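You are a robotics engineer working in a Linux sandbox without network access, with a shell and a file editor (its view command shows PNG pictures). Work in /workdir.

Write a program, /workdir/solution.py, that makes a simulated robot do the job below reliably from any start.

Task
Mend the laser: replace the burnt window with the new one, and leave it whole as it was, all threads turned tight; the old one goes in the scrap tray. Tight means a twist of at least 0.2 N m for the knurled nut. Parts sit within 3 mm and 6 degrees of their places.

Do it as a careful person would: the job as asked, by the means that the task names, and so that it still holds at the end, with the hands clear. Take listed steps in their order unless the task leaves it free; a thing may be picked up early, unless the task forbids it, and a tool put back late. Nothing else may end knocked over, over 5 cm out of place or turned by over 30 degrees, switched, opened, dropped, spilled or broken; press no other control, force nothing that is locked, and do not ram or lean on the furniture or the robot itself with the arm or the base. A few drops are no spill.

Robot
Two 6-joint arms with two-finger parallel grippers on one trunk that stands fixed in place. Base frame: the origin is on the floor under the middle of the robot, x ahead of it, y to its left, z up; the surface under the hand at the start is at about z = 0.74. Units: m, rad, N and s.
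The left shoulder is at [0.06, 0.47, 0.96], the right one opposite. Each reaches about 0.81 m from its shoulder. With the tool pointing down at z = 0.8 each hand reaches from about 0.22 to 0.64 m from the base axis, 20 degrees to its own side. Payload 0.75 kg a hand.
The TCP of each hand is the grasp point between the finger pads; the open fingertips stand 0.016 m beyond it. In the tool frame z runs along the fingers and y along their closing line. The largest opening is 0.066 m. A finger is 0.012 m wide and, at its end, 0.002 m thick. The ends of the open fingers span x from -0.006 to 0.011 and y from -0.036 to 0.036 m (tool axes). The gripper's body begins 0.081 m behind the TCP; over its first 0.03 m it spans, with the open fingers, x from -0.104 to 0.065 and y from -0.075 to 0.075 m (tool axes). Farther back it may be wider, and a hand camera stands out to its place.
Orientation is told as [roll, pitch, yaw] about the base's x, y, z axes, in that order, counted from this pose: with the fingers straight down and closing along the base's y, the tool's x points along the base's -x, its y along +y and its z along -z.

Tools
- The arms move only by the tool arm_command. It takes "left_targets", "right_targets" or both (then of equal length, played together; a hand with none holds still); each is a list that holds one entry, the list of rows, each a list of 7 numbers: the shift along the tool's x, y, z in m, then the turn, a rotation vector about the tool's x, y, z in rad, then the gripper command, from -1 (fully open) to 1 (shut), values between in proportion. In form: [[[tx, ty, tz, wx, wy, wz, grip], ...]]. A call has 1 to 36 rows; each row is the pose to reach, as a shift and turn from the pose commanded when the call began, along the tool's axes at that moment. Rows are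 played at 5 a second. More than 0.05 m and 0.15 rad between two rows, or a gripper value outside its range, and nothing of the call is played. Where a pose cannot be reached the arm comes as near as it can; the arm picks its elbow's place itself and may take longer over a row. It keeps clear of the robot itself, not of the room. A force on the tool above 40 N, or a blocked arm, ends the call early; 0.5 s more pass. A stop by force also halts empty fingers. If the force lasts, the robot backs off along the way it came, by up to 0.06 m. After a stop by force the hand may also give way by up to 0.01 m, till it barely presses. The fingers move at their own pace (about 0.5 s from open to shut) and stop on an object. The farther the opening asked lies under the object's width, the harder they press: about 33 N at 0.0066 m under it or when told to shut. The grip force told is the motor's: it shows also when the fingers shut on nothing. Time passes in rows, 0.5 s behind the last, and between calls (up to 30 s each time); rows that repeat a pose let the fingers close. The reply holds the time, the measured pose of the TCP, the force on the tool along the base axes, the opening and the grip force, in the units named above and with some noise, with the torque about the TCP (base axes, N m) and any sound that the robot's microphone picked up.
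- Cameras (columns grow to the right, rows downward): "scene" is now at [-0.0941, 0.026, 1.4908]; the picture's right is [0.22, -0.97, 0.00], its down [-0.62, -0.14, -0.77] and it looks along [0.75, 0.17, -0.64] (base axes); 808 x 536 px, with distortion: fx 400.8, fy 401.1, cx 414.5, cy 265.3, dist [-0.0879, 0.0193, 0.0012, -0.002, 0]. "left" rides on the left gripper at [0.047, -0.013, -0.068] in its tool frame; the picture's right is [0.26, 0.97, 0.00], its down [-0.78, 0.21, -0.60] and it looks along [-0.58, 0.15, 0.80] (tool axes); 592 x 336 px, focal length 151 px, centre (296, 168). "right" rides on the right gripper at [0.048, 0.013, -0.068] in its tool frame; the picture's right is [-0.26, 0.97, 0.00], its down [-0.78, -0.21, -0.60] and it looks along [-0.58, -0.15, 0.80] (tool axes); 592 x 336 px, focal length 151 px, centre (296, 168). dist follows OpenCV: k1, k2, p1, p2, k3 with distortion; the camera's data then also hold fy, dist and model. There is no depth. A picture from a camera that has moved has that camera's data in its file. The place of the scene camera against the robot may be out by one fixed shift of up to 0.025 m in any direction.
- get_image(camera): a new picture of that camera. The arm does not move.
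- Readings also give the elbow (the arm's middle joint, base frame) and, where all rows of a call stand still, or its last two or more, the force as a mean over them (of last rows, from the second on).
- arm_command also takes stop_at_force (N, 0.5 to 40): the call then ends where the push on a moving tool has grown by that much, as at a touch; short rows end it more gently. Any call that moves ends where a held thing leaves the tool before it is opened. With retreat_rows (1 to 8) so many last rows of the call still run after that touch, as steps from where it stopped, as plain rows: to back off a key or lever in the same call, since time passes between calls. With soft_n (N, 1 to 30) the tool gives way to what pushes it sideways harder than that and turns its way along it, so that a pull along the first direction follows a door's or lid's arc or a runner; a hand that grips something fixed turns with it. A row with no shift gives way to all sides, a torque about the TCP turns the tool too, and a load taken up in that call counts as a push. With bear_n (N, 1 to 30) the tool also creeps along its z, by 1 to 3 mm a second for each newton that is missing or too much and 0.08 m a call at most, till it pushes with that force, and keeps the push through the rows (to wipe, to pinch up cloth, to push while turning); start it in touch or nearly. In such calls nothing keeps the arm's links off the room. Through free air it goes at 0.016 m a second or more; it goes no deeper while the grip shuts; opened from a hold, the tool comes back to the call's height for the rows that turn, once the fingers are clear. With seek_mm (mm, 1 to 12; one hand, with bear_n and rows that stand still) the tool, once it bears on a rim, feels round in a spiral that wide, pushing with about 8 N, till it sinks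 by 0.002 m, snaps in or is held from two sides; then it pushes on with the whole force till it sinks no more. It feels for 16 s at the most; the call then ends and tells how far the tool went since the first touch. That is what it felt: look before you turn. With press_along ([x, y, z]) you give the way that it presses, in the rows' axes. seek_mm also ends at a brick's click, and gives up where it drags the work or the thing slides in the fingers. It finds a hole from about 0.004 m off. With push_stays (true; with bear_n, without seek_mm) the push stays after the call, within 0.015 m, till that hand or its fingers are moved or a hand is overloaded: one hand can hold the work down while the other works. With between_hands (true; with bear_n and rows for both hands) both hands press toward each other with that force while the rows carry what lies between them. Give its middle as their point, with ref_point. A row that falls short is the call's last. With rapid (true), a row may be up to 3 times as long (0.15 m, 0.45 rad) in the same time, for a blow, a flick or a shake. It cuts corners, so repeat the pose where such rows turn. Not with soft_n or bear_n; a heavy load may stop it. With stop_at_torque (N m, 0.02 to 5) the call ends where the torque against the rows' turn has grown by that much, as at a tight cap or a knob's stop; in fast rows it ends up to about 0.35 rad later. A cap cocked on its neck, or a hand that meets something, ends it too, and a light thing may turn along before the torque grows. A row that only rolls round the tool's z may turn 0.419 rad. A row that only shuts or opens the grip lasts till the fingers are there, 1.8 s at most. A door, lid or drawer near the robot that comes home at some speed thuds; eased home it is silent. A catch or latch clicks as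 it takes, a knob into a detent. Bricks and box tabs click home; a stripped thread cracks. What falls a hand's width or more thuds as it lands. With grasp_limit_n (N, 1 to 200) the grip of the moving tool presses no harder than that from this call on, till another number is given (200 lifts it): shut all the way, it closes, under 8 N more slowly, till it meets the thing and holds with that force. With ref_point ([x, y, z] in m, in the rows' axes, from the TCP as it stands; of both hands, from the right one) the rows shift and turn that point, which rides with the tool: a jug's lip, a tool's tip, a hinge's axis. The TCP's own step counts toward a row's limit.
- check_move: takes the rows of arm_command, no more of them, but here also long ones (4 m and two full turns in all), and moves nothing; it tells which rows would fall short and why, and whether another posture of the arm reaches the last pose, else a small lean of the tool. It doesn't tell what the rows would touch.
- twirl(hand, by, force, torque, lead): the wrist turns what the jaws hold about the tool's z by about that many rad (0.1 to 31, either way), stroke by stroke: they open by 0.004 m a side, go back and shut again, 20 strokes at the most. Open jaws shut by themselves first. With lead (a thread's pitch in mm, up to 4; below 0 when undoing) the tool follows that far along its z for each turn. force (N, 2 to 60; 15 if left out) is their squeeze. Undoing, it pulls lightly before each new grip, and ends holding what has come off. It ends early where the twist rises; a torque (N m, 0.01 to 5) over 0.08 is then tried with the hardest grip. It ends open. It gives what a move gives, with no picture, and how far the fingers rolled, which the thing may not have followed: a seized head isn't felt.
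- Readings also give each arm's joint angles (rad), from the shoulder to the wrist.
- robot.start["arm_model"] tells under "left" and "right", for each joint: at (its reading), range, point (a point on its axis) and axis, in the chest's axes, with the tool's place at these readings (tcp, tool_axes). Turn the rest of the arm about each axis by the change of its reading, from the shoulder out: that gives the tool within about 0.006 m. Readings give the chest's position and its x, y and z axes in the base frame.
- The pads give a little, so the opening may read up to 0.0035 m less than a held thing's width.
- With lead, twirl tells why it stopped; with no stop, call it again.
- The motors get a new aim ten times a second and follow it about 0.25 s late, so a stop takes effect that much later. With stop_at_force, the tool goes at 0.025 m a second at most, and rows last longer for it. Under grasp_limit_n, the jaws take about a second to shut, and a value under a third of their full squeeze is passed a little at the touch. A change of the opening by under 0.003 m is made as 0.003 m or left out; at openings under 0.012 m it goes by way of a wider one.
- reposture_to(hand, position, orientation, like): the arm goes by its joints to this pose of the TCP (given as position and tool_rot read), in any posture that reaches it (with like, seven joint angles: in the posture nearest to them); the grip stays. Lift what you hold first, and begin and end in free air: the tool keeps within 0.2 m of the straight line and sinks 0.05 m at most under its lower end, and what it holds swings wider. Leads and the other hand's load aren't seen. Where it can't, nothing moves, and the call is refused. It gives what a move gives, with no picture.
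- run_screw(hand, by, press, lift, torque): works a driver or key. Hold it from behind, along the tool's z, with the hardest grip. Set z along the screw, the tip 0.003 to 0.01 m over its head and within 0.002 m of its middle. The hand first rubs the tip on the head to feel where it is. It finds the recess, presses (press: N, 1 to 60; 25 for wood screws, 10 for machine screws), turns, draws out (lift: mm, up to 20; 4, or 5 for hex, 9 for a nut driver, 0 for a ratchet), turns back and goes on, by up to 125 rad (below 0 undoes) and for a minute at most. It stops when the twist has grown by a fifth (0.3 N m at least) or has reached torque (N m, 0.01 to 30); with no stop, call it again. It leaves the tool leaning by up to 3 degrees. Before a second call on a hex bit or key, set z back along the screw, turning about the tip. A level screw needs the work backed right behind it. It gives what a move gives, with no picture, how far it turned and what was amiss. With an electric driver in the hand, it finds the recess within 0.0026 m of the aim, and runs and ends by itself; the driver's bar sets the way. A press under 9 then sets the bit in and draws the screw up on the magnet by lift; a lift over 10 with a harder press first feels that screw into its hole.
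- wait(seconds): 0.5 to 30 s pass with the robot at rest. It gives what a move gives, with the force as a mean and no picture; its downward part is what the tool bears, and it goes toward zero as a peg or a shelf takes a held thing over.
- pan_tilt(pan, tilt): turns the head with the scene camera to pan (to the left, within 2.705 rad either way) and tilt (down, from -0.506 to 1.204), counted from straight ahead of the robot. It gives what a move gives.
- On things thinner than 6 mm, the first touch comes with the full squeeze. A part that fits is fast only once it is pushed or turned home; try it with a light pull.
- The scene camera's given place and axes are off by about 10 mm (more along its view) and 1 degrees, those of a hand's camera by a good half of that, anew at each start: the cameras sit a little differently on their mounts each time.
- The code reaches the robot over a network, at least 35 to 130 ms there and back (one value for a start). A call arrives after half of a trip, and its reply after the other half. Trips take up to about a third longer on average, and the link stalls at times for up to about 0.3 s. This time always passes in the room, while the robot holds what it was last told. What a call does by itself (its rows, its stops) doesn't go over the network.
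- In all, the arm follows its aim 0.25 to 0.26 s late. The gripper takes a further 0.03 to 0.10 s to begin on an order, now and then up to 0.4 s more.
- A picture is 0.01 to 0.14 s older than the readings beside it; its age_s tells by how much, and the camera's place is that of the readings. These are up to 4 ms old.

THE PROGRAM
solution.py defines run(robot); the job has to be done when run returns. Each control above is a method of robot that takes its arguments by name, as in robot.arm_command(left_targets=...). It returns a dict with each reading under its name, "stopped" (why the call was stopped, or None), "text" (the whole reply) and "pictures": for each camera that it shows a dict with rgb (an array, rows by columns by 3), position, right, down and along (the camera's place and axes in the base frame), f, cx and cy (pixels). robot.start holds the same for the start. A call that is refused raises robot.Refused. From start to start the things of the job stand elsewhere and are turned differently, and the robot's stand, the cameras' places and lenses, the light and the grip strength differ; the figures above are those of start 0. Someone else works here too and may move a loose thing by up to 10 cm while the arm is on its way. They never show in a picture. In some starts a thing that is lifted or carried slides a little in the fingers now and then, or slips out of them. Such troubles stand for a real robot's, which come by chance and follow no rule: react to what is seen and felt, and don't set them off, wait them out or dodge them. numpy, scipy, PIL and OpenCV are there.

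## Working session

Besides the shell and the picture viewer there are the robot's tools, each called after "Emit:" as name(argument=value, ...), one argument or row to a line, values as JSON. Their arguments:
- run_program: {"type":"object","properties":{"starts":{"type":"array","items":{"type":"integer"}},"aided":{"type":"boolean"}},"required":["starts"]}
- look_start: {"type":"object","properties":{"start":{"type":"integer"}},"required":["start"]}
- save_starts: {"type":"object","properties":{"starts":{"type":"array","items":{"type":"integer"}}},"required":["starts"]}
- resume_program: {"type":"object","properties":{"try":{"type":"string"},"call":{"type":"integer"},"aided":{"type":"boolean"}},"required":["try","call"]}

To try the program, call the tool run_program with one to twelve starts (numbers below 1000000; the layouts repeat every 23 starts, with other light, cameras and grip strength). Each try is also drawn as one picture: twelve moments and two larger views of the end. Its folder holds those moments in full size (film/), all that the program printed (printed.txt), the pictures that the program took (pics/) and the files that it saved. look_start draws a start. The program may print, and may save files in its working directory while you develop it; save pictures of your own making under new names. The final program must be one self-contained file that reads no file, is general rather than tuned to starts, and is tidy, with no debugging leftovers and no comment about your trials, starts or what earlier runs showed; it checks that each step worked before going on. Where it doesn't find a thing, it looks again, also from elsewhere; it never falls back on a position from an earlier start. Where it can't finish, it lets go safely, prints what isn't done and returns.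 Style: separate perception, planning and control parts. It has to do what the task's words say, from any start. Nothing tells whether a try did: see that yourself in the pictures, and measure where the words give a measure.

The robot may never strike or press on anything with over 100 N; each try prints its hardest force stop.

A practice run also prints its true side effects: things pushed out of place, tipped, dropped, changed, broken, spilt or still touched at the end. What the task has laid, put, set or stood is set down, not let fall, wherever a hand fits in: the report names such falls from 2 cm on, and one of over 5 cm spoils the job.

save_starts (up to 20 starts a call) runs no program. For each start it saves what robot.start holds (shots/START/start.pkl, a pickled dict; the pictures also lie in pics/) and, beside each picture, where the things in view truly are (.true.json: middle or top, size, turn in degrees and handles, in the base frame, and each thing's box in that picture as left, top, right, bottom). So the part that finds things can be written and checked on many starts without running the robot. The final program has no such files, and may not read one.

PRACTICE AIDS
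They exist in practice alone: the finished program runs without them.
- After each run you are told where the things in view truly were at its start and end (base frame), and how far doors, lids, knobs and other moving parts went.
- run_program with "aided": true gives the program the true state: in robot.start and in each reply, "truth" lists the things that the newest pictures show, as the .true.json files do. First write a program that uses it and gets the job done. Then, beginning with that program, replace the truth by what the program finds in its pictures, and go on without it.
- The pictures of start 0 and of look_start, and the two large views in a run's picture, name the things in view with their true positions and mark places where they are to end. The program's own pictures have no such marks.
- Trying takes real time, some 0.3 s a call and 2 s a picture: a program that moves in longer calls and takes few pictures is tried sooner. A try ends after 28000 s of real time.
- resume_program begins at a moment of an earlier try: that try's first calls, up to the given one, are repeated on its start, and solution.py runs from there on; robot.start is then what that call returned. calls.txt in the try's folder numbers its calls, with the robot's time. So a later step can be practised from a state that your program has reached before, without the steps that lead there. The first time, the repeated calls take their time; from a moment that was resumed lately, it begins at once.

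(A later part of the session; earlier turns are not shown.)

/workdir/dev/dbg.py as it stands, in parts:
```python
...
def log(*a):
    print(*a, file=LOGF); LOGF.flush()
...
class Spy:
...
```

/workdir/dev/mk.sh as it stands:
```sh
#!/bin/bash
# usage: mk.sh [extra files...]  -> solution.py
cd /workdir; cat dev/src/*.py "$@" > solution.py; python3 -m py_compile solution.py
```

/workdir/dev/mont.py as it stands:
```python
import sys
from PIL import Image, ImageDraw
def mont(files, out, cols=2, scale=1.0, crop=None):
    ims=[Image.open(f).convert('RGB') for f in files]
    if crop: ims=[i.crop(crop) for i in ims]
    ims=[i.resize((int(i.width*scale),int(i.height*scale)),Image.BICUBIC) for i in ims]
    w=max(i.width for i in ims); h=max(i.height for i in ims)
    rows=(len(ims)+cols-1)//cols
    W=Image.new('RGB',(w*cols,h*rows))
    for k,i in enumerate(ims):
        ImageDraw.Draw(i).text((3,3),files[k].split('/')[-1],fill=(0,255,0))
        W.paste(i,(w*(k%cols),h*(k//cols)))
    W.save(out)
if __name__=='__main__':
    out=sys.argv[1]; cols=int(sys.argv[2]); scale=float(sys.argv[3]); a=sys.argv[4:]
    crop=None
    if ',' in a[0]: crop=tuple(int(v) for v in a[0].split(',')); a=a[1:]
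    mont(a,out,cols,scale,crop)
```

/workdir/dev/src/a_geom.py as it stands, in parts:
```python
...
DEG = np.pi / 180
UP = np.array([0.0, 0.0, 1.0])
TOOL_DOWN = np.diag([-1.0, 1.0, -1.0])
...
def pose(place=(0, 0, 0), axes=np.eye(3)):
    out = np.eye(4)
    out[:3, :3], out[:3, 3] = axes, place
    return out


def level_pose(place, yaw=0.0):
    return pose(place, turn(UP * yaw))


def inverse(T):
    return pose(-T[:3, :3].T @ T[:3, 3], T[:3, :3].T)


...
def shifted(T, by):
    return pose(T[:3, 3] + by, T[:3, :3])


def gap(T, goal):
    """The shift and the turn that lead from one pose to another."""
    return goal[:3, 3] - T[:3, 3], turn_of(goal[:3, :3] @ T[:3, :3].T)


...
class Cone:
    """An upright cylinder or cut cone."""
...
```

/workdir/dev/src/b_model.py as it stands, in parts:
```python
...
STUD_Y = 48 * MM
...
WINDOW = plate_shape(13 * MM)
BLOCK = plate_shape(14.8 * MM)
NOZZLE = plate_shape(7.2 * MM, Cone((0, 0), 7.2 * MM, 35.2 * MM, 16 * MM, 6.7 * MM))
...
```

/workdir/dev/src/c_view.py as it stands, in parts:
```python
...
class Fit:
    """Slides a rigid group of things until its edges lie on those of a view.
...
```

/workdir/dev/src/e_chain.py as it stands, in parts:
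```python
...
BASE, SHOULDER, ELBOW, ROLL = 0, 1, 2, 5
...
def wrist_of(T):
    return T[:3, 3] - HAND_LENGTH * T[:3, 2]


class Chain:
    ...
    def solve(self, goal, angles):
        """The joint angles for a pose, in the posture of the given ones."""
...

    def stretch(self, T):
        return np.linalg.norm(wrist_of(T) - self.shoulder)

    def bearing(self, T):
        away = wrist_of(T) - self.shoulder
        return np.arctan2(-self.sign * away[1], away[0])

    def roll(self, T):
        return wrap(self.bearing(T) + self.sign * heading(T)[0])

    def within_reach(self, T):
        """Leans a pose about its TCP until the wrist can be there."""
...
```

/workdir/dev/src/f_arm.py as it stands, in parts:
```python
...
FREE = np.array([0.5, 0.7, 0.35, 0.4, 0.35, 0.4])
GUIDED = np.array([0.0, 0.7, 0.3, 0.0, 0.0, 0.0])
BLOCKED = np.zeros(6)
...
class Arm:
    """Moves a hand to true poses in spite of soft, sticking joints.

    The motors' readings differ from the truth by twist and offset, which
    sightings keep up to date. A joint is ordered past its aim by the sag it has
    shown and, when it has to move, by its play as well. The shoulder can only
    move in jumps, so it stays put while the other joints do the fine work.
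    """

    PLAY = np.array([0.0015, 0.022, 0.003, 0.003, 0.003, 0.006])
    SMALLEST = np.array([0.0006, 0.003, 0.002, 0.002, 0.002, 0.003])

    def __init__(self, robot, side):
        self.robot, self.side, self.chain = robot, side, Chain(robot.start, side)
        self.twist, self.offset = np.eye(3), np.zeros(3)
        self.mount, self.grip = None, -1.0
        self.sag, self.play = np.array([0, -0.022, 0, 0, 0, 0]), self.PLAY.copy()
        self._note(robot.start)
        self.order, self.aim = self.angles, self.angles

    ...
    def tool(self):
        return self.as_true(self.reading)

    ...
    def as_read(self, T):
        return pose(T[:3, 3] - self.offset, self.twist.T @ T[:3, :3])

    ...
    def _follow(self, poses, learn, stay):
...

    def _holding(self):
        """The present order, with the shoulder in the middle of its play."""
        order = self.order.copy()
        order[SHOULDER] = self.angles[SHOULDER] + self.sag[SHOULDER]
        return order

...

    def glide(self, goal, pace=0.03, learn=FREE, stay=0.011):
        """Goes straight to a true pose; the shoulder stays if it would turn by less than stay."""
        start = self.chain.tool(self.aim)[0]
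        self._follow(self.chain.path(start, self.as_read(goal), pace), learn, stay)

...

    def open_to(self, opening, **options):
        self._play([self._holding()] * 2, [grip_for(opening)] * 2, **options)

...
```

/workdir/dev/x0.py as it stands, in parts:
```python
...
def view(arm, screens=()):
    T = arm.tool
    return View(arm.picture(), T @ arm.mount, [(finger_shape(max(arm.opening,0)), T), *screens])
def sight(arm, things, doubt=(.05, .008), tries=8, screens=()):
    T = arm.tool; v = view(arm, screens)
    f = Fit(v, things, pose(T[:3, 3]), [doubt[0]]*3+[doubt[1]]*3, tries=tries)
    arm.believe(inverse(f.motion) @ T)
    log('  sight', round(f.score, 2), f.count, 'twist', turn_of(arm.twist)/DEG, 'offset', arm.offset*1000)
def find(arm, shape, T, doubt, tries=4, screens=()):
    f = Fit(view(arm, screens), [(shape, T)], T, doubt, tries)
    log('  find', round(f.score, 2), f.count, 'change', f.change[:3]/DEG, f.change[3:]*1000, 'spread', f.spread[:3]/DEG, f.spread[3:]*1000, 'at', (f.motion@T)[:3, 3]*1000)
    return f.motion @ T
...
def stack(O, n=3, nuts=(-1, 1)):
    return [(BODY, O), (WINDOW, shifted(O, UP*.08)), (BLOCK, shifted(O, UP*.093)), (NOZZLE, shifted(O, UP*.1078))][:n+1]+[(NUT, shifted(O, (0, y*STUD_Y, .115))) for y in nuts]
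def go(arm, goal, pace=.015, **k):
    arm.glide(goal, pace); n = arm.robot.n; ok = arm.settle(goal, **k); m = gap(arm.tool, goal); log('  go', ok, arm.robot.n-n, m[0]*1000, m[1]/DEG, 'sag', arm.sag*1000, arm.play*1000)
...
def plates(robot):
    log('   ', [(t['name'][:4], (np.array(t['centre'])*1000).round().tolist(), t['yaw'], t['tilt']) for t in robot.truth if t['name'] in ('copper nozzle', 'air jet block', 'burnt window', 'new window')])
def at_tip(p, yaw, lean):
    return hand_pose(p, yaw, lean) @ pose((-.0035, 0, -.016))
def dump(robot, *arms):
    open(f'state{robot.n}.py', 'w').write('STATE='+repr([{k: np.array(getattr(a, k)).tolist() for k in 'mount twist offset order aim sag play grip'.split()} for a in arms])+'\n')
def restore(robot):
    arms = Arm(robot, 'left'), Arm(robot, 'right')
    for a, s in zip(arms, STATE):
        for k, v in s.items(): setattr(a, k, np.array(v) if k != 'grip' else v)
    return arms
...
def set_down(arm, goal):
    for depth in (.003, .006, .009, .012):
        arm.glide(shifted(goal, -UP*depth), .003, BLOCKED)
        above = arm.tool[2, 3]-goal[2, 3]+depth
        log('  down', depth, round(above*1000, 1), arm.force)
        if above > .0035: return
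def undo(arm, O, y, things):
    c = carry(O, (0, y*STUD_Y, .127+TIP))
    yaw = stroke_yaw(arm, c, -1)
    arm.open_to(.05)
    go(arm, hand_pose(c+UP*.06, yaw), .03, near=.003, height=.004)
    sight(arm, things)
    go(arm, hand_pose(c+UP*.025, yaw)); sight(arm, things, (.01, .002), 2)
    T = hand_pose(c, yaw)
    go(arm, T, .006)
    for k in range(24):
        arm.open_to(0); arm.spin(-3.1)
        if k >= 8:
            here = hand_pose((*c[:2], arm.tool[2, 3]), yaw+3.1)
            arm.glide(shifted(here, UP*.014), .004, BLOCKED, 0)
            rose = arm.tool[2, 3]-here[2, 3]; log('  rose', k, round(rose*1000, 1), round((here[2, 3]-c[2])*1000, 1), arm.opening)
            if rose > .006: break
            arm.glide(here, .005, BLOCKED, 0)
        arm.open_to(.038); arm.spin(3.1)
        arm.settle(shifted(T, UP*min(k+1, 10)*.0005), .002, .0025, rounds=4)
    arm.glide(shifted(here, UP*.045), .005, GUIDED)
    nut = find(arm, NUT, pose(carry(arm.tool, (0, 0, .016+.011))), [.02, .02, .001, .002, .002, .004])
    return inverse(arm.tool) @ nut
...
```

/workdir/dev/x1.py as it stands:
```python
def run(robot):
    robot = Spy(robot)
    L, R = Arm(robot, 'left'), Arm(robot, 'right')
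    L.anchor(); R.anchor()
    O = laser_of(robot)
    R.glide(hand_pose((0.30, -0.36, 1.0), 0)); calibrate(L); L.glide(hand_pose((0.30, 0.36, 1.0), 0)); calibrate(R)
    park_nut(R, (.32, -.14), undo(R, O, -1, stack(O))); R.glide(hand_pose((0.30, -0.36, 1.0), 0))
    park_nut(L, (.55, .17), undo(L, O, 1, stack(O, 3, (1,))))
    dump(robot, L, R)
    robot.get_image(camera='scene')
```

Emit:
run_program(
  starts=[0],
  aided=true,
)

```text
start 0: the program crashed; ended at 255 s after 166 calls; force stops 0; side effects: none; picture: runs/023_start0/film.png
truly, at the start (base frame, m): new window middle [0.55, -0.143, 0.746], turned 44.0 degrees; air jet block middle [0.443, 0.01, 0.84], turned -90.0 degrees; copper nozzle middle [0.443, 0.01, 0.865], turned -90.0 degrees; knurled nut middle [0.443, 0.058, 0.868], turned -90.0 degrees; knurled nut middle [0.443, -0.038, 0.868], turned -90.0 degrees; burnt window middle [0.443, 0.01, 0.826], turned -90.0 degrees; scrap tray top [0.448, 0.28, 0.744], turned -90.0 degrees; clean pad middle [0.428, -0.24, 0.742], turned -90.0 degrees; scrap tray middle [0.448, 0.28, 0.755], turned -90.0 degrees
truly, at the end (base frame, m): new window middle [0.55, -0.143, 0.746], turned 44.0 degrees; air jet block middle [0.443, 0.01, 0.84], turned -90.0 degrees; copper nozzle middle [0.443, 0.01, 0.865], turned -90.0 degrees; knurled nut middle [0.443, 0.058, 0.872], turned 57.0 degrees; knurled nut middle [0.32, -0.139, 0.753], turned -170.0 degrees; burnt window middle [0.443, 0.01, 0.826], turned -90.0 degrees; scrap tray top [0.448, 0.28, 0.744], turned -90.0 degrees; scrap tray middle [0.448, 0.28, 0.755], turned -90.0 degrees; leaflet middle [0.751, 0.091, 0.873], turned -86.0 degrees; clean pad middle [0.428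, -0.24, 0.742], turned -90.0 degrees
Traceback (most recent call last):
  File "solution.py", line 831, in run
    park_nut(L, (.55, .17), undo(L, O, 1, stack(O, 3, (1,))))
                            ~~~~^^^^^^^^^^^^^^^^^^^^^^^^^^^^
  File "solution.py", line 814, in undo
    arm.glide(shifted(here, UP*.045), .005, GUIDED)
    ~~~~~~~~~^^^^^^^^^^^^^^^^^^^^^^^^^^^^^^^^^^^^^^
  File "solution.py", line 682, in glide
    self._follow(self.chain.path(start, self.as_read(goal), pace), learn, stay)
    ~~~~~~~~~~~~^^^^^^^^^^^^^^^^^^^^^^^^^^^^^^^^^^^^^^^^^^^^^^^^^^^^^^^^^^^^^^^
  File "solution.py", line 664, in _follow
    self._play(orders, [self.grip] * len(orders))
    ~~~~~~~~~~^^^^^^^^^^^^^^^^^^^^^^^^^^^^^^^^^^^
  File "solution.py", line 645, in _play
    raise Trouble(f"the {self.side} arm did not get through")
<run_path>.Trouble: the left arm did not get through
```

```bash
cd /workdir; grep -v "^#" runs/023_start0/log.txt | cut -c1-150 | sed 's/sag.*//'; ls runs/023_start0; tail -3 runs/023_start0/calls.txt
```

```text
mount 0.9898938329611983 [ 52.  -15.  -71.3]
mount 0.9624670502790832 [ 42.7   9.4 -66.3]
  go True 2 [-0.6  0.2  0.1] [-0.6  0.7 -0.2] 
  sight 0.69 461 twist [ 1.1 -2.  -1.5] offset [-2.4  5.6 -0.2]
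  go True 0 [-0.   0.3  0.7] [-0.3  0.1 -0.3] 
  sight 0.7 399 twist [ 1.1 -2.1 -1.3] offset [-2.5  5.4 -0.1]
  go True 2 [-0.5 -0.1 -0.5] [ 0.1 -0.1 -0.2] 
  rose 8 0.5 3.2 0.0243
  rose 9 0.3 4.1 0.0239
  rose 10 0.6 5.1 0.0243
  rose 11 0.5 4.6 0.0243
  rose 12 11.3 8.9 0.0243
  find 0.77 47 change [ 0.  -0.2  0. ] [ 0.1 -0.3 -0.7] spread [1.  1.  0.1] [0.5 0.7 1. ] at [443.2 -38.6 909.5]
  go True 0 [-0.1 -1.   0. ] [ 0.1  0.  -0.1] 
  down 0.003 2.5 [-0.2  1.1 11.5]
  down 0.006 5.5 [-7.3 -7.4 14.8]
  go True 3 [-0.6 -0.4 -0.1] [-0.3  0.1 -0.1] 
  sight 0.81 589 twist [ 0.6 -0.5 -0.4] offset [-0.5  0.9 -0.5]
  go True 5 [-0.  -0.2  1. ] [-0.1 -0.  -0.1] 
  sight 0.8 533 twist [ 0.6 -0.1 -0.5] offset [ 0.7  1.  -0.7]
  go True 2 [-0.4  0.3 -0. ] [ 0.1 -0.   0. ] 
  rose 8 6.4 4.9 0.0243
calls.txt
film
film.png
log.txt
pics
pics.pkl
printed.txt
solution.py
164 251.1 s arm_command
165 252.7 s arm_command
166 255.1 s arm_command
```

```bash
cd /workdir; tail -12 runs/023_start0/log.txt | cut -c1-260
```

```text
#156 t237 arm l 2r [ 0.  -0.  -0.2] g-0.15  p[442.   57.3 886.5] r[-0.8  0.3 42.1] F[ 12.8 -13.1   2.4] T[24. 16. -3.] w37.6 gf0.0  
#157 t240 arm l 9r [-0.   0.1  0.6] g-0.15  p[442.3  57.4 888.9] r[   0.9   -0.4 -134.3] F[-9.3 10.7 -3.7] T[-23. -17.   2.] w37.6 gf0.2  
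#158 t241 arm l 2r [-0.   0.3 -1.8] g1.00  p[442.8  57.5 889.6] r[   0.9   -0.4 -135.1] F[ 13.4 -14.4   6.3] T[36. 22.  6.] w24.7 gf32.5  
#159 t243 arm l 9r [ 0.  -0.1  0.6] g1.00  p[441.2  56.5 890.1] r[-1.1  0.3 41.4] F[ 0.7 -1.7  0. ] T[50. 31. -5.] w24.7 gf32.5  
#160 t244 arm l 2r [ 0.  -0.4 -2.8] g-0.15  p[441.2  56.8 890.6] r[-1.1  0.3 42.1] F[ 5.7 -5.4  0.2] T[23. 13. -2.] w37.6 gf0.0  
#161 t247 arm l 9r [ 0.  -0.1 -0.9] g-0.15  p[442.4  57.6 892.1] r[   1.2   -0.5 -134.6] F[-8.3  8.9 -3.6] T[-14. -16.   4.] w37.6 gf0.0  
#162 t248 arm l 2r [-2.4 -2.4 15.1] g-0.15  p[441.7  57.2 888.7] r[   0.5   -0.5 -135.2] F[-15.   16.4  -1.4] T[-21. -13.   1.] w37.6 gf0.1  
#163 t249 arm l 2r [ -0.2   1.8 -14.6] g1.00  p[441.4  56.6 888.4] r[   0.2   -0.5 -135.5] F[-5.6  6.8 -2. ] T[ -6. -19.   2.] w24.7 gf33.2  
#164 t251 arm l 9r [ 0.  -0.6  3.9] g1.00  p[442.7  57.3 888.6] r[-0.3  0.4 41.3] F[ 14.5 -15.6   6.8] T[ 8. 32. -4.] w24.7 gf32.5  
#165 t253 arm l 5r [  0.   -1.6 -29.5] g1.00  p[441.5  57.3 895. ] r[ 0.1  0.5 42.4] F[-13.5  14.2 -27.5] T[-37. -35.   1.] w24.3 gf33.5  
  rose 8 6.4 4.9 0.0243
#166 t255 arm l 8r [ -0.9   0.9 -17.5] g1.00  p[441.8  57.  919.1] r[ 0.7  0.5 42.4] F[ 11.2 -11.9   3.8] T[14. 25. -3.] w0.0 gf25.6 stopped in row 7 (left hand): the held thing left the tool; the commanded pose is now the measured one 
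```

```bash
cd /workdir
python3 - <<'EOF'
s=open('/workdir/dev/src/f_arm.py').read()
s=s.replace("order[SHOULDER] = self.angles[SHOULDER] + self.sag[SHOULDER]","order[SHOULDER] = self.aim[SHOULDER] + self.sag[SHOULDER]")
open('/workdir/dev/src/f_arm.py','w').write(s)
s=open('/workdir/dev/x0.py').read()
a=s.index("            arm.glide(shifted(here, UP*.014)"); b=s.index("            arm.glide(here, .005")
s=s[:a]+'''            if pull(arm, here): break
'''+s[b:]
s+='''def pull(arm, here):
    for lift, least in ((.007, .003), (.014, .009)):
        arm.glide(shifted(here, UP*lift), .004, BLOCKED, 0)
        rose = arm.tool[2, 3]-here[2, 3]; log('  rose', round(rose*1000, 1), round(here[2, 3]*1000, 1), arm.force[2])
        if rose < least: return False
    return True
'''
open('/workdir/dev/x0.py','w').write(s)
EOF
dev/mk.sh dev/dbg.py dev/x0.py dev/x1.py
```

```text
(no output)
```

Emit:
run_program(
  starts=[0],
  aided=true,
)

```text
start 0: the program ran to its end; ended at 308 s after 191 calls; force stops 0; side effects: none; picture: runs/024_start0/film.png
truly, at the start (base frame, m): new window middle [0.55, -0.143, 0.746], turned 44.0 degrees; air jet block middle [0.443, 0.01, 0.84], turned -90.0 degrees; copper nozzle middle [0.443, 0.01, 0.865], turned -90.0 degrees; knurled nut middle [0.443, 0.058, 0.868], turned -90.0 degrees; knurled nut middle [0.443, -0.038, 0.868], turned -90.0 degrees; burnt window middle [0.443, 0.01, 0.826], turned -90.0 degrees; scrap tray top [0.448, 0.28, 0.744], turned -90.0 degrees; clean pad middle [0.428, -0.24, 0.742], turned -90.0 degrees; scrap tray middle [0.448, 0.28, 0.755], turned -90.0 degrees
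truly, at the end (base frame, m): new window middle [0.55, -0.143, 0.746], turned 44.0 degrees; air jet block middle [0.443, 0.01, 0.84], turned -90.0 degrees; copper nozzle middle [0.443, 0.01, 0.865], turned -90.0 degrees; knurled nut middle [0.552, 0.169, 0.753], turned 101.0 degrees; knurled nut middle [0.32, -0.14, 0.753], turned -169.0 degrees; burnt window middle [0.443, 0.01, 0.826], turned -90.0 degrees; scrap tray top [0.448, 0.28, 0.744], turned -90.0 degrees; leaflet middle [0.751, 0.091, 0.873], turned -86.0 degrees; scrap tray middle [0.448, 0.28, 0.755], turned -90.0 degrees; clean pad middle [0.428, -0.24, 0.742], turned -90.0 degrees
```

```bash
cd /workdir; grep -v "^#" runs/024_start0/log.txt | grep -v " go " | cut -c1-150 | sed 's/sag.*//'; ls runs/024_start0; tail -3 runs/024_start0/calls.txt
```

```text
mount 0.9899385417899754 [ 52.  -15.  -71.2]
mount 0.9617734279758845 [ 42.7   9.4 -66.3]
  sight 0.68 459 twist [ 1.1 -1.8 -1.4] offset [-1.6  5.2 -0.9]
  sight 0.71 400 twist [ 1.1 -2.1 -1.3] offset [-2.1  5.1 -0. ]
  rose 0.2 888.1 1.0
  rose 0.2 887.3 0.4
  rose 0.3 886.1 -8.8
  rose 0.3 887.4 -12.2
  rose 10.2 888.5 -3.9
  rose 9.0 888.5 -3.9
  find 0.75 46 change [ 0.  -0.2  0. ] [ 0.2 -0.1 -0.7] spread [1.  1.  0.1] [0.5 0.7 1.1] at [442.7 -38.9 898.3]
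  down 0.003 2.5 [ 0.  -0.4 12.4]
  down 0.006 5.5 [-5.8 -6.2 16. ]
  sight 0.81 590 twist [ 0.7 -0.2 -0.5] offset [-0.2  0.9 -0.8]
  sight 0.8 535 twist [ 0.7 -0.1 -0.4] offset [ 0.4  1.1 -1.6]
  rose 0.1 888.0 -2.2
  rose 0.0 889.2 -3.0
  rose 0.2 886.7 -13.2
  rose 0.2 885.9 -10.3
  rose 6.4 889.0 -6.9
  rose 11.2 889.0 -7.4
  find 0.85 47 change [ 0.1  0.  -0. ] [ 1.1  0.8 -0.4] spread [1.  1.  0.1] [0.6 0.9 1.2] at [443.5  59.1 907.2]
  down 0.003 1.4 [-9.9  6.4  7.9]
  down 0.006 4.7 [ 6.8 -4.6  0.7]
calls.txt
film
film.png
log.txt
pics
pics.pkl
printed.txt
solution.py
state190.py
189 305.6 s arm_command
190 307.6 s arm_command
191 307.7 s get_image
```

```bash
cd /workdir; cp runs/024_start0/state190.py dev/st.py; cat >> dev/x0.py <<'EOF'
STUDS = [c for y in (-STUD_Y, STUD_Y) for c in (Cone((0, y), .08, .1245, .003, counts=(6, 10)), Cone((0, y), .1245, .126, .003, .0018, counts=(6, 1)))]
SEAT = dict(nozzle=.1078, block=.093, window=.08)
SHAPE = dict(nozzle=NOZZLE, block=BLOCK, window=WINDOW)
LOW = dict(nozzle=.002, block=.003, window=.003)
def grip_pose(arm, P, low):
    return P @ at_tip((0, 0, low), arm.chain.sign*h, (-.22*arm.chain.sign, 0, 0))
def in_hand(arm, shape, hold, v=None):
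    v = v or view(arm); P = arm.tool @ hold
    f = Fit(v, [(shape, P)], P, [.06, .015, .015, .001, .003, .003], 4)
    log('  inhand', round(f.score, 2), f.count, 'change', f.change[:3]/DEG, f.change[3:]*1000, 'spread', f.spread[:3]/DEG, f.spread[3:]*1000)
    return inverse(arm.tool) @ f.motion @ P
def lift_off(arm, O, name, n):
    things = stack(O, n, ())+[(STUDS, O)]
    P = shifted(O, UP*SEAT[name]); T = grip_pose(arm, P, LOW[name])
    arm.open_to(.066)
    go(arm, shifted(T, UP*(.165-SEAT[name])), .03, near=.003, height=.004); sight(arm, things)
    go(arm, shifted(T, UP*.02), .01, near=.002, height=.003); sight(arm, things, (.01, .002), 2)
    go(arm, T, .005, height=.001)
    arm.open_to(0); log('  width', arm.opening)
    T = arm.tool; hold = in_hand(arm, SHAPE[name], inverse(T) @ P)
    T = P @ inverse(hold)
    for dz in np.arange(.01, .142-SEAT[name], .01):
        arm.glide(shifted(T, UP*dz), .003, GUIDED); m = gap(arm.tool, shifted(T, UP*dz)); log('  lift', m[0]*1000, m[1]/DEG, arm.force)
    hold = in_hand(arm, SHAPE[name], hold); plates(arm.robot)
    sight(arm, stack(O, n-1, ())+[(STUDS, O)], (.01, .002), 2, [(SHAPE[name], arm.tool @ hold)])
    arm.glide(shifted(T, UP*(.16-SEAT[name])))
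    return hold
def lay(arm, shape, hold, P):
    T = P @ inverse(hold)
    arm.glide(shifted(T, UP*(.9-P[2, 3]))); go(arm, shifted(T, UP*.012), .02, near=.003, height=.003)
    T = P @ inverse(in_hand(arm, shape, hold))
    set_down(arm, T); arm.open_to(.066)
    arm.glide(shifted(T, UP*.05), .008); find(arm, shape, P, [.02]*3+[.004]*3); plates(arm.robot); arm.glide(shifted(T, UP*.17))
EOF
cat > dev/x1.py <<'EOF'
def run(robot):
    robot = Spy(robot)
    L, R = restore(robot)
    O = pose((.443, .01, .74))
    lay(L, NOZZLE, lift_off(L, O, 'nozzle', 3), level_pose((.31, .13, .74)))
    lay(L, BLOCK, lift_off(L, O, 'block', 2), level_pose((.31, .30, .74)))
    lay(L, WINDOW, lift_off(L, O, 'window', 1), level_pose((.448, .28, .744)))
    dump(robot, L, R)
    robot.get_image(camera='scene')
EOF
dev/mk.sh dev/dbg.py dev/x0.py dev/st.py dev/x1.py
```

```text
(no output)
```

Emit:
resume_program(
  try="024_start0",
  call=190,
  aided=true,
)

```text
start 0: the program crashed; ended at 332 s after 25 calls; force stops 1, the hardest at 40 N; side effects: head nozzle is still touched; picture: runs/025_start0/film.png
truly, at the start (base frame, m): new window middle [0.55, -0.143, 0.746], turned 44.0 degrees; air jet block middle [0.443, 0.01, 0.84], turned -90.0 degrees; copper nozzle middle [0.443, 0.01, 0.865], turned -90.0 degrees; knurled nut middle [0.443, 0.058, 0.868], turned -90.0 degrees; knurled nut middle [0.443, -0.038, 0.868], turned -90.0 degrees; burnt window middle [0.443, 0.01, 0.826], turned -90.0 degrees; scrap tray top [0.448, 0.28, 0.744], turned -90.0 degrees; clean pad middle [0.428, -0.24, 0.742], turned -90.0 degrees; scrap tray middle [0.448, 0.28, 0.755], turned -90.0 degrees
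truly, at the end (base frame, m): new window middle [0.55, -0.143, 0.746], turned 44.0 degrees; air jet block middle [0.442, 0.01, 0.84], turned -90.0 degrees; copper nozzle middle [0.415, 0.034, 0.891], turned -91.0 degrees; knurled nut middle [0.552, 0.169, 0.753], turned 101.0 degrees; knurled nut middle [0.32, -0.14, 0.753], turned -169.0 degrees; burnt window middle [0.443, 0.01, 0.826], turned -90.0 degrees; scrap tray top [0.448, 0.28, 0.744], turned -90.0 degrees; scrap tray middle [0.448, 0.28, 0.755], turned -90.0 degrees; clean pad middle [0.428, -0.24, 0.742], turned -90.0 degrees; leaflet middle [0.751, 0.091, 0.873], turned -86.0 degrees
Traceback (most recent call last):
  File "solution.py", line 866, in run
    lay(L, NOZZLE, lift_off(L, O, 'nozzle', 3), level_pose((.31, .13, .74)))
    ~~~^^^^^^^^^^^^^^^^^^^^^^^^^^^^^^^^^^^^^^^^^^^^^^^^^^^^^^^^^^^^^^^^^^^^^
  File "solution.py", line 857, in lay
    arm.glide(shifted(T, UP*(.9-P[2, 3]))); go(arm, shifted(T, UP*.012), .02, near=.003, height=.003)
    ~~~~~~~~~^^^^^^^^^^^^^^^^^^^^^^^^^^^^^
  File "solution.py", line 682, in glide
    self._follow(self.chain.path(start, self.as_read(goal), pace), learn, stay)
    ~~~~~~~~~~~~^^^^^^^^^^^^^^^^^^^^^^^^^^^^^^^^^^^^^^^^^^^^^^^^^^^^^^^^^^^^^^^
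  File "solution.py", line 664, in _follow
    self._play(orders, [self.grip] * len(orders))
    ~~~~~~~~~~^^^^^^^^^^^^^^^^^^^^^^^^^^^^^^^^^^^
  File "solution.py", line 645, in _play
    raise Trouble(f"the {self.side} arm did not get through")
<run_path>.Trouble: the left arm did not get through
```

```bash
cd /workdir; grep -v "^#" runs/025_start0/log.txt | cut -c1-190 | sed 's/sag.*//'; ls runs/025_start0 runs/025_start0/pics | grep -v json | tr '\n' ' '; tail -3 runs/025_start0/calls.txt
```

```text
  go True 0 [0.6 1.4 0.9] [-0.   0.2 -0. ] 
  sight 0.83 390 twist [ 1.   0.2 -0.7] offset [ 1.1  0.5 -0.8]
  go True 2 [-1.4  0.5 -2.1] [-0.   0.1  0.2] 
  sight 0.83 323 twist [ 1.  -0.  -0.7] offset [ 0.9  0.8 -1.5]
  go True 8 [ 0.5 -0.6 -0.4] [-0.5 -0.3  0.1] 
  width 0.0437
  inhand 0.8 153 change [-0.1 -0.  -0. ] [-0.6 -0.4 -0.1] spread [0.4 0.5 0.2] [0.2 0.2 0.3]
  lift [ 0.9 -0.7  5.7] [-0.3 -0.3  0.1] [ -6.2   3.9 -10.4]
  lift [ 0.9 -0.7  6. ] [-0.6 -0.4 -0.1] [  5.3  -4.4 -10.3]
  lift [ 0.8 -1.2  5.4] [-0.5 -0.3  0. ] [  2.4  -1.5 -12. ]
  inhand 0.81 153 change [ 0.2 -0.   0. ] [0. 0. 0.] spread [0.4 0.5 0.2] [0.2 0.2 0.3]
    [('new ', [550.0, -143.0, 746.0], 44.0, 0), ('air ', [443.0, 10.0, 840.0], -90.0, 0), ('copp', [442.0, 11.0, 890.0], -90.0, 1), ('burn', [443.0, 10.0, 826.0], -90.0, 0)]
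  sight 0.87 80 twist [ 0.9 -0.1 -0.7] offset [ 1.2  0.7 -1.2]
runs/025_start0: calls.txt film film.png log.txt pics pics.pkl printed.txt solution.py  runs/025_start0/pics: 231_left.png 235_left.png 246_left.png 251_left.png 252_left.png 213 330.2 s get_image
214 331.2 s arm_command
215 332.3 s arm_command
```

```bash
cd /workdir; tail -4 runs/025_start0/log.txt | cut -c1-330; python3 dev/mont.py /tmp/m.png 2 1.3 runs/025_start0/pics/{231,235,246,251}_left.png
```

```text
#23 image left
  sight 0.87 80 twist [ 0.9 -0.1 -0.7] offset [ 1.2  0.7 -1.2]
#24 t331 arm l 1r [  6.3   0.8 -23.7] g1.00  p[442.2  17.7 916.7] r[ 0.7 12.7 90.8] F[  3.4  -3.2 -10.8] T[-20. -10.   0.] w43.7 gf33.1  
#25 t332 arm l 6r [-117.5  132.   -26.2] g1.00  p[408.4  45.8 877.4] r[ 3.4 10.1 90.7] F[  4.4  -5.1 -12.1] T[-12. -10.   3.] w44.1 gf33.2 stopped in row 3 (left hand): the force on the tool passed its limit at 40 N (the readings are from after the stop); the commanded pose is now the measured one 
```

View /tmp/m.png

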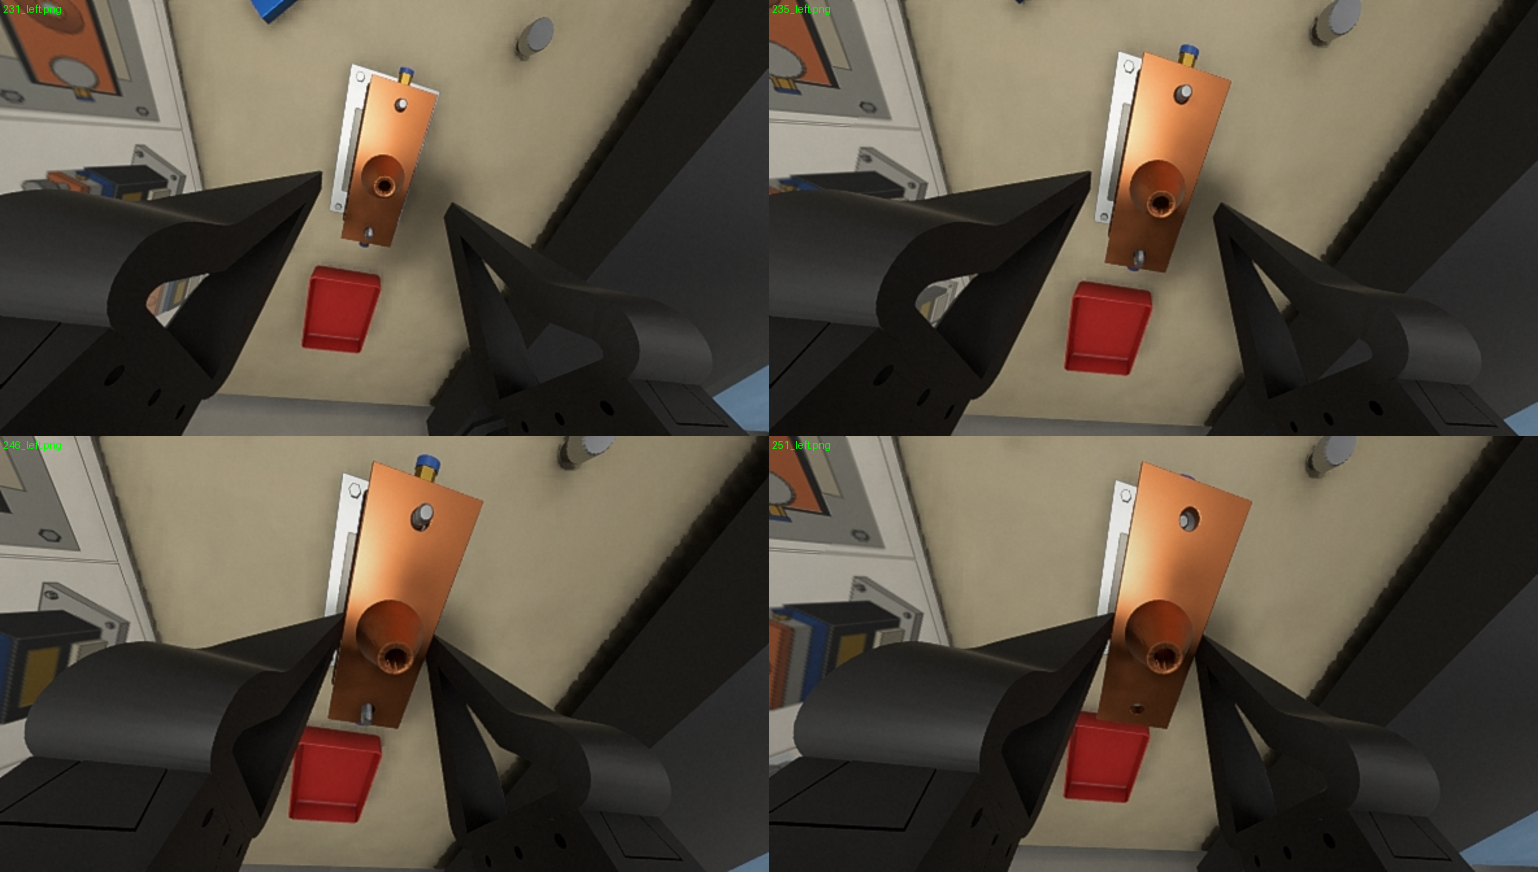

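```bash
cd /workdir; cat > dev/x1.py <<'EOF'
def run(robot):
    robot = Spy(robot)
    L, R = restore(robot)
    O = pose((.443, .01, .74))
    hold = lift_off(L, O, 'nozzle', 3)
    T = L.tool; dump(robot, L, R)
    A = shifted(T, UP*.07); B = shifted(A, (-.133, .12, 0))
    L.glide(A, .01); log('  sag', L.sag*1000, L.play*1000)
    for pace in (.01, .015, .02, .03):
        for G in (B, A):
            try: L.glide(G, pace)
            except Trouble: log('  STOP')
            m = gap(L.tool, G); log('  mv', pace, m[0]*1000, m[1]/DEG, L.force, L.sag*1000)
            go(L, G, near=.003, height=.004)
EOF
dev/mk.sh dev/dbg.py dev/x0.py dev/st.py dev/x1.py
```

```text
(no output)
```

Emit:
resume_program(
  try="024_start0",
  call=190,
  aided=true,
)

```text
start 0: the program crashed; ended at 329 s after 19 calls; force stops 2, the hardest at 40 N; side effects: head nozzle is still touched; picture: runs/026_start0/film.png
truly, at the start (base frame, m): new window middle [0.55, -0.143, 0.746], turned 44.0 degrees; air jet block middle [0.443, 0.01, 0.84], turned -90.0 degrees; copper nozzle middle [0.443, 0.01, 0.865], turned -90.0 degrees; knurled nut middle [0.443, 0.058, 0.868], turned -90.0 degrees; knurled nut middle [0.443, -0.038, 0.868], turned -90.0 degrees; burnt window middle [0.443, 0.01, 0.826], turned -90.0 degrees; scrap tray top [0.448, 0.28, 0.744], turned -90.0 degrees; clean pad middle [0.428, -0.24, 0.742], turned -90.0 degrees; scrap tray middle [0.448, 0.28, 0.755], turned -90.0 degrees
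truly, at the end (base frame, m): new window middle [0.55, -0.143, 0.746], turned 44.0 degrees; air jet block middle [0.443, 0.01, 0.84], turned -90.0 degrees; copper nozzle middle [0.434, 0.02, 0.948], turned -90.0 degrees; knurled nut middle [0.552, 0.169, 0.753], turned 101.0 degrees; knurled nut middle [0.32, -0.14, 0.753], turned -169.0 degrees; burnt window middle [0.443, 0.01, 0.826], turned -90.0 degrees; scrap tray top [0.448, 0.28, 0.744], turned -90.0 degrees; clean pad middle [0.428, -0.24, 0.742], turned -90.0 degrees; scrap tray middle [0.448, 0.28, 0.755], turned -90.0 degrees; leaflet middle [0.751, 0.091, 0.873], turned -86.0 degrees
Traceback (most recent call last):
  File "solution.py", line 875, in run
    go(L, G, near=.003, height=.004)
    ~~^^^^^^^^^^^^^^^^^^^^^^^^^^^^^^
  File "solution.py", line 770, in go
    arm.glide(goal, pace); n = arm.robot.n; ok = arm.settle(goal, **k); m = gap(arm.tool, goal); log('  go', ok, arm.robot.n-n, m[0]*1000, m[1]/DEG, 'sag', arm.sag*1000, arm.play*1000)
    ~~~~~~~~~^^^^^^^^^^^^
  File "solution.py", line 682, in glide
    self._follow(self.chain.path(start, self.as_read(goal), pace), learn, stay)
    ~~~~~~~~~~~~^^^^^^^^^^^^^^^^^^^^^^^^^^^^^^^^^^^^^^^^^^^^^^^^^^^^^^^^^^^^^^^
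  File "solution.py", line 664, in _follow
    self._play(orders, [self.grip] * len(orders))
    ~~~~~~~~~~^^^^^^^^^^^^^^^^^^^^^^^^^^^^^^^^^^^
  File "solution.py", line 645, in _play
    raise Trouble(f"the {self.side} arm did not get through")
<run_path>.Trouble: the left arm did not get through
```

```bash
cd /workdir; grep -A40 "  sag" runs/026_start0/log.txt | cut -c1-200 | grep -v "  go"; grep -B8 "  sag" runs/026_start0/log.txt | grep "arm l" | cut -c1-200
```

```text
  sag [  0.1 -36.5 -15.5   3.4   4.5  -0.2] [ 1.4 26.4  4.2  2.2  4.2  4.5]
#18 t327 arm l 19r [-114.5  131.9  -41.2] g1.00  p[437.3  23.6 956.4] r[ 2.8 10.4 91.4] F[-12.3  12.9 -10.7] T[-12.  -6.  -3.] w43.7 gf32.6 stopped in row 4 (left hand): the force on the tool passed i
  STOP
  mv 0.01 [-129.3  115.5   26.1] [-1.8 -1.5 -0. ] [-12.3  12.9 -10.7] [  0.1 -36.5 -15.5   3.4   4.5  -0.2]
#19 t329 arm l 13r [-105.2  130.9  -69.9] g1.00  p[433.1  27.4 950.4] r[ 3.5  9.7 91.4] F[-10.8  11.6  -7.9] T[-2. -6. -6.] w43.7 gf32.8 stopped in row 4 (left hand): the force on the tool passed its 
#16 t324 arm l 1r [  6.7  -0.6 -29.1] g1.00  p[441.   19.1 912.5] r[ 1.3 12.2 91.1] F[  2.6  -3.5 -11.3] T[-11. -15.   3.] w43.7 gf33.4  
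#17 t326 arm l 7r [  7.3   2.3 -37.5] g1.00  p[440.6  19.7 983. ] r[ 1.2 12.3 91.1] F[-17.9  18.9 -10.1] T[-15. -15.   0.] w43.7 gf33.5  
```

```bash
cd /workdir
cat > /tmp/k3.py <<'EOF'
exec(open('/tmp/k.py').read().split("print(L.points")[0])
import re,glob
def arr(s): return np.array([float(x) for x in s.split()])
rows=[]
for f in ['022_start0','022_start7','024_start0','025_start0','026_start0','016_start30','016_start41']:
  for a in open(f'/workdir/runs/{f}/log.txt'):
    if a.startswith('#') and ' arm ' in a:
        c=L if ' arm l' in a else R
        p=arr(re.search(r' p\[([^\]]*)',a)[1])/1000; r=np.radians(arr(re.search(r' r\[([^\]]*)',a)[1])); F=arr(re.search(r' F\[([^\]]*)',a)[1]); Tq=arr(re.search(r' T\[([^\]]*)',a)[1])/100
        T=pose(p,Rotation.from_euler('xyz',r).as_matrix()@TOOL_DOWN)
        q=c.solve(T,np.array([c.bearing(T),.6,1.2,0,1.3,c.roll(T)])); J=c.tool(q)[1]
        t1=J.T@np.r_[F,0,0,0]; t2=J.T@np.r_[F,np.cross(wrist_of(T)-p,F)]; t3=J.T@np.r_[F,Tq]
        rows.append((f,c.stretch(T),np.linalg.norm(F),*t1[:3],*t2[:3],*t3))
import collections
for f in sorted(set(r[0] for r in rows)):
    A=np.array([r[1:] for r in rows if r[0]==f])
    for lo,hi in((.3,.45),(.45,.55),(.55,.62)):
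        B=A[(A[:,0]>lo)&(A[:,0]<hi)]
        if len(B)>8: print(f,lo,len(B),'F',B[:,1].max().round(),'tcp',np.percentile(B[:,2:5],[2,98],axis=0).T.round(1).tolist(),'wrist',np.percentile(B[:,5:8],[2,98],axis=0).T.round(1).tolist())
A=np.array([r[1:] for r in rows if r[0]=='022_start0']); 
from PIL import Image, ImageDraw
im=Image.new('RGB',(1000,500),'white'); d=ImageDraw.Draw(im)
for k,(i,j) in enumerate(((3,4),(6,7))):
  for r in rows:
    col='red' if r[1]>.55 else 'blue'
    if r[0][:3] in('025','026'): col='green'
    x,y=250+500*k+r[1+i]*30,250-r[1+j]*30; d.ellipse((x-2,y-2,x+2,y+2),fill=col)
  d.line((250+500*k,0,250+500*k,500),fill='gray'); d.line((0,250,1000,250),fill='gray')
im.save('/tmp/m.png')
EOF
python3 /tmp/k3.py
```

```text
016_start30 0.55 145 F 28.0 tcp [[-0.7, 0.9], [-3.5, 4.0], [-4.7, 6.9]] wrist [[-0.6, 0.6], [-2.1, 3.6], [-1.8, 2.1]]
016_start41 0.55 145 F 26.0 tcp [[-0.9, 0.9], [-3.1, 3.8], [-4.7, 5.8]] wrist [[-0.7, 0.7], [-2.0, 3.4], [-1.6, 2.0]]
022_start0 0.3 36 F 13.0 tcp [[-0.7, 0.7], [-2.3, 3.3], [-3.5, 3.6]] wrist [[-0.6, 0.4], [-1.9, 3.2], [-1.6, 2.0]]
022_start0 0.55 130 F 30.0 tcp [[-0.8, 0.8], [-3.1, 3.6], [-6.0, 5.6]] wrist [[-0.5, 0.7], [-2.2, 4.1], [-1.4, 1.8]]
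022_start7 0.3 37 F 13.0 tcp [[-0.7, 0.9], [-2.7, 3.5], [-3.9, 4.2]] wrist [[-0.5, 0.5], [-1.8, 2.8], [-2.1, 2.6]]
022_start7 0.45 9 F 23.0 tcp [[-0.7, 0.5], [-3.7, 2.1], [-5.9, 4.9]] wrist [[-0.3, 0.5], [-1.1, 2.6], [-2.4, 2.0]]
022_start7 0.55 108 F 32.0 tcp [[-0.8, 1.0], [-3.8, 4.7], [-6.7, 7.0]] wrist [[-0.6, 0.7], [-2.1, 4.0], [-1.8, 2.2]]
024_start0 0.3 17 F 18.0 tcp [[-0.3, 0.3], [-5.1, 3.2], [-3.6, 3.4]] wrist [[-0.3, 0.3], [-6.4, 3.2], [-2.3, 2.1]]
024_start0 0.55 160 F 31.0 tcp [[-0.5, 0.7], [-6.9, 5.7], [-6.8, 6.1]] wrist [[-0.5, 0.7], [-3.9, 4.0], [-2.7, 2.6]]
025_start0 0.55 19 F 23.0 tcp [[-1.1, 1.2], [-2.6, 6.9], [-4.9, 4.8]] wrist [[-0.5, 0.9], [-2.1, 7.0], [-1.3, 3.5]]
026_start0 0.55 14 F 28.0 tcp [[-0.4, 1.1], [-2.6, 7.4], [-2.9, 7.2]] wrist [[-0.3, 0.7], [-2.0, 7.6], [-1.3, 3.7]]
```

View /tmp/m.png

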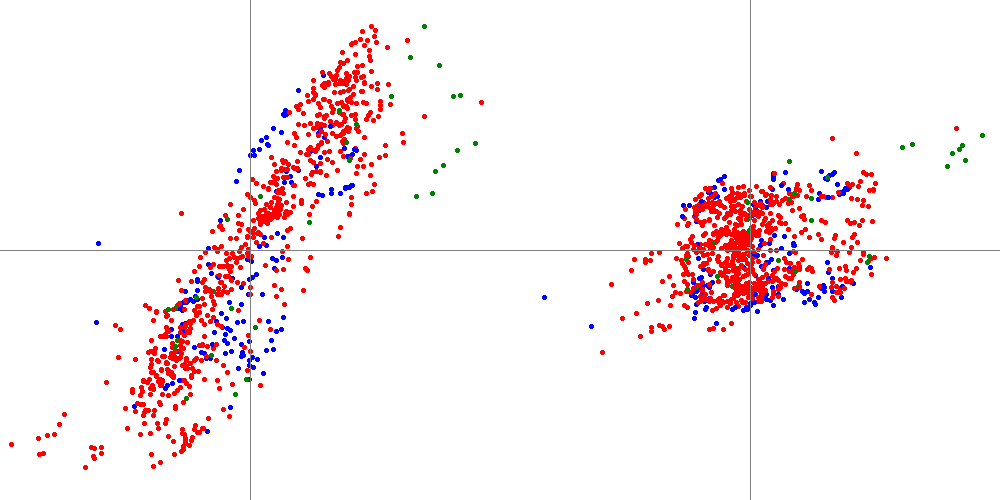

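```bash
cd /workdir
python3 - <<'EOF'
s=open('/workdir/dev/src/e_chain.py').read()
s=s.replace('''    def stretch(self, T):''','''    def arc(self, angles, shoulder, elbow):
        """Poses along a turn of shoulder and elbow, with the hand's orientation kept."""
        start = self.tool(angles)[0]
        change = np.array([0, shoulder, elbow, 0, 0, 0])
        count = int(abs(change).max() / 0.05) + 1
        return [shifted(start, wrist_of(self.tool(angles + share * change)[0]) - wrist_of(start))
                for share in np.arange(1, count + 1) / count]

    def stretch(self, T):''')
open('/workdir/dev/src/e_chain.py','w').write(s)
s=open('/workdir/dev/src/f_arm.py').read()
s=s.replace('''    def _holding(self):''','''    def _draw_in(self, goal):
        """Shortens a long reach by one joint at a time.

        If the shoulder rises while the nearly straight elbow bends, their
        friction reads as a force that stops the arm.
        """
        aim = self.chain.solve(self.chain.within_reach(goal), self.aim)
        bend = min(aim[ELBOW], self.EASY_ELBOW) - self.aim[ELBOW]
        if bend > 0.03 and aim[SHOULDER] < self.angles[SHOULDER] - self.STAY:
            spare = min(0.1 * bend, 0.03, max(self.aim[ELBOW] - 0.4, 0))
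            self._follow(self.chain.arc(self.aim, -0.55 * bend, -spare), FREE, 0)
            self._follow(self.chain.arc(self.aim, 0, bend + spare), BLOCKED, 3 * self.STAY)

    def _holding(self):''')
s=s.replace('''    def glide(self, goal, pace=0.03, learn=FREE, stay=0.011):
        """Goes straight to a true pose; the shoulder stays if it would turn by less than stay."""
''','''    def glide(self, goal, pace=0.03, learn=FREE, stay=STAY):
        """Goes straight to a true pose; the shoulder stays if it would turn by less than stay."""
        if learn is FREE:
            self._draw_in(self.as_read(goal))
''')
s=s.replace("    PLAY = np.array(","    STAY, EASY_ELBOW = 0.011, 1.15\n    SAG_PER_KG = np.array([0, -0.03, -0.015, 0, 0, 0])\n    PLAY = np.array(")
s=s.replace('''    def open_to(self''','''    def bear(self, mass):
        """Allows for a load of that mass from now on."""
        self.sag = self.sag + (mass - self.mass) * self.SAG_PER_KG
        self.mass = mass

    def open_to(self''')
s=s.replace("self.mount, self.grip = None, -1.0","self.mount, self.grip, self.mass = None, -1.0, 0.0")
open('/workdir/dev/src/f_arm.py','w').write(s)
s=open('/workdir/dev/x0.py').read()
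s=s.replace("arm.open_to(0); log('  width', arm.opening)","arm.open_to(0); log('  width', arm.opening); arm.bear(dict(nozzle=.45, block=.25, window=.2)[name])")
s=s.replace("set_down(arm, T); arm.open_to(.066)","set_down(arm, T); arm.open_to(.066); arm.bear(0)")
s=s.replace("m[1]/DEG, arm.force)","m[1]/DEG, arm.force, arm.sag[1:3]*1000)")
open('/workdir/dev/x0.py','w').write(s)
EOF
cat > dev/x1.py <<'EOF'
def run(robot):
    robot = Spy(robot)
    L, R = restore(robot)
    O = pose((.443, .01, .74))
    lay(L, NOZZLE, lift_off(L, O, 'nozzle', 3), level_pose((.31, .13, .74)))
    lay(L, BLOCK, lift_off(L, O, 'block', 2), level_pose((.31, .30, .74)))
    lay(L, WINDOW, lift_off(L, O, 'window', 1), level_pose((.448, .28, .744)))
    dump(robot, L, R)
    robot.get_image(camera='scene')
EOF
dev/mk.sh dev/dbg.py dev/x0.py dev/st.py dev/x1.py
```

```text
(no output)
```

Emit:
resume_program(
  try="024_start0",
  call=190,
  aided=true,
)

```text
start 0: the program crashed; ended at 331 s after 21 calls; force stops 1, the hardest at 40 N; side effects: head nozzle is still touched; picture: runs/027_start0/film.png
truly, at the start (base frame, m): new window middle [0.55, -0.143, 0.746], turned 44.0 degrees; air jet block middle [0.443, 0.01, 0.84], turned -90.0 degrees; copper nozzle middle [0.443, 0.01, 0.865], turned -90.0 degrees; knurled nut middle [0.443, 0.058, 0.868], turned -90.0 degrees; knurled nut middle [0.443, -0.038, 0.868], turned -90.0 degrees; burnt window middle [0.443, 0.01, 0.826], turned -90.0 degrees; scrap tray top [0.448, 0.28, 0.744], turned -90.0 degrees; clean pad middle [0.428, -0.24, 0.742], turned -90.0 degrees; scrap tray middle [0.448, 0.28, 0.755], turned -90.0 degrees
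truly, at the end (base frame, m): new window middle [0.55, -0.143, 0.746], turned 44.0 degrees; air jet block middle [0.443, 0.01, 0.84], turned -90.0 degrees; copper nozzle middle [0.433, 0.023, 0.92], turned -90.0 degrees; knurled nut middle [0.552, 0.169, 0.753], turned 101.0 degrees; knurled nut middle [0.32, -0.14, 0.753], turned -169.0 degrees; burnt window middle [0.443, 0.01, 0.826], turned -90.0 degrees; scrap tray top [0.448, 0.28, 0.744], turned -90.0 degrees; scrap tray middle [0.448, 0.28, 0.755], turned -90.0 degrees; clean pad middle [0.428, -0.24, 0.742], turned -90.0 degrees; leaflet middle [0.751, 0.091, 0.873], turned -86.0 degrees
Traceback (most recent call last):
  File "solution.py", line 896, in run
    lay(L, NOZZLE, lift_off(L, O, 'nozzle', 3), level_pose((.31, .13, .74)))
    ~~~^^^^^^^^^^^^^^^^^^^^^^^^^^^^^^^^^^^^^^^^^^^^^^^^^^^^^^^^^^^^^^^^^^^^^
  File "solution.py", line 887, in lay
    arm.glide(shifted(T, UP*(.9-P[2, 3]))); go(arm, shifted(T, UP*.012), .02, near=.003, height=.003)
    ~~~~~~~~~^^^^^^^^^^^^^^^^^^^^^^^^^^^^^
  File "solution.py", line 705, in glide
    self._draw_in(self.as_read(goal))
    ~~~~~~~~~~~~~^^^^^^^^^^^^^^^^^^^^
  File "solution.py", line 691, in _draw_in
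    self._follow(self.chain.arc(self.aim, -0.55 * bend, -spare), FREE, 0)
    ~~~~~~~~~~~~^^^^^^^^^^^^^^^^^^^^^^^^^^^^^^^^^^^^^^^^^^^^^^^^^^^^^^^^^
  File "solution.py", line 674, in _follow
    self._play(orders, [self.grip] * len(orders))
    ~~~~~~~~~~^^^^^^^^^^^^^^^^^^^^^^^^^^^^^^^^^^^
  File "solution.py", line 655, in _play
    raise Trouble(f"the {self.side} arm did not get through")
<run_path>.Trouble: the left arm did not get through
```

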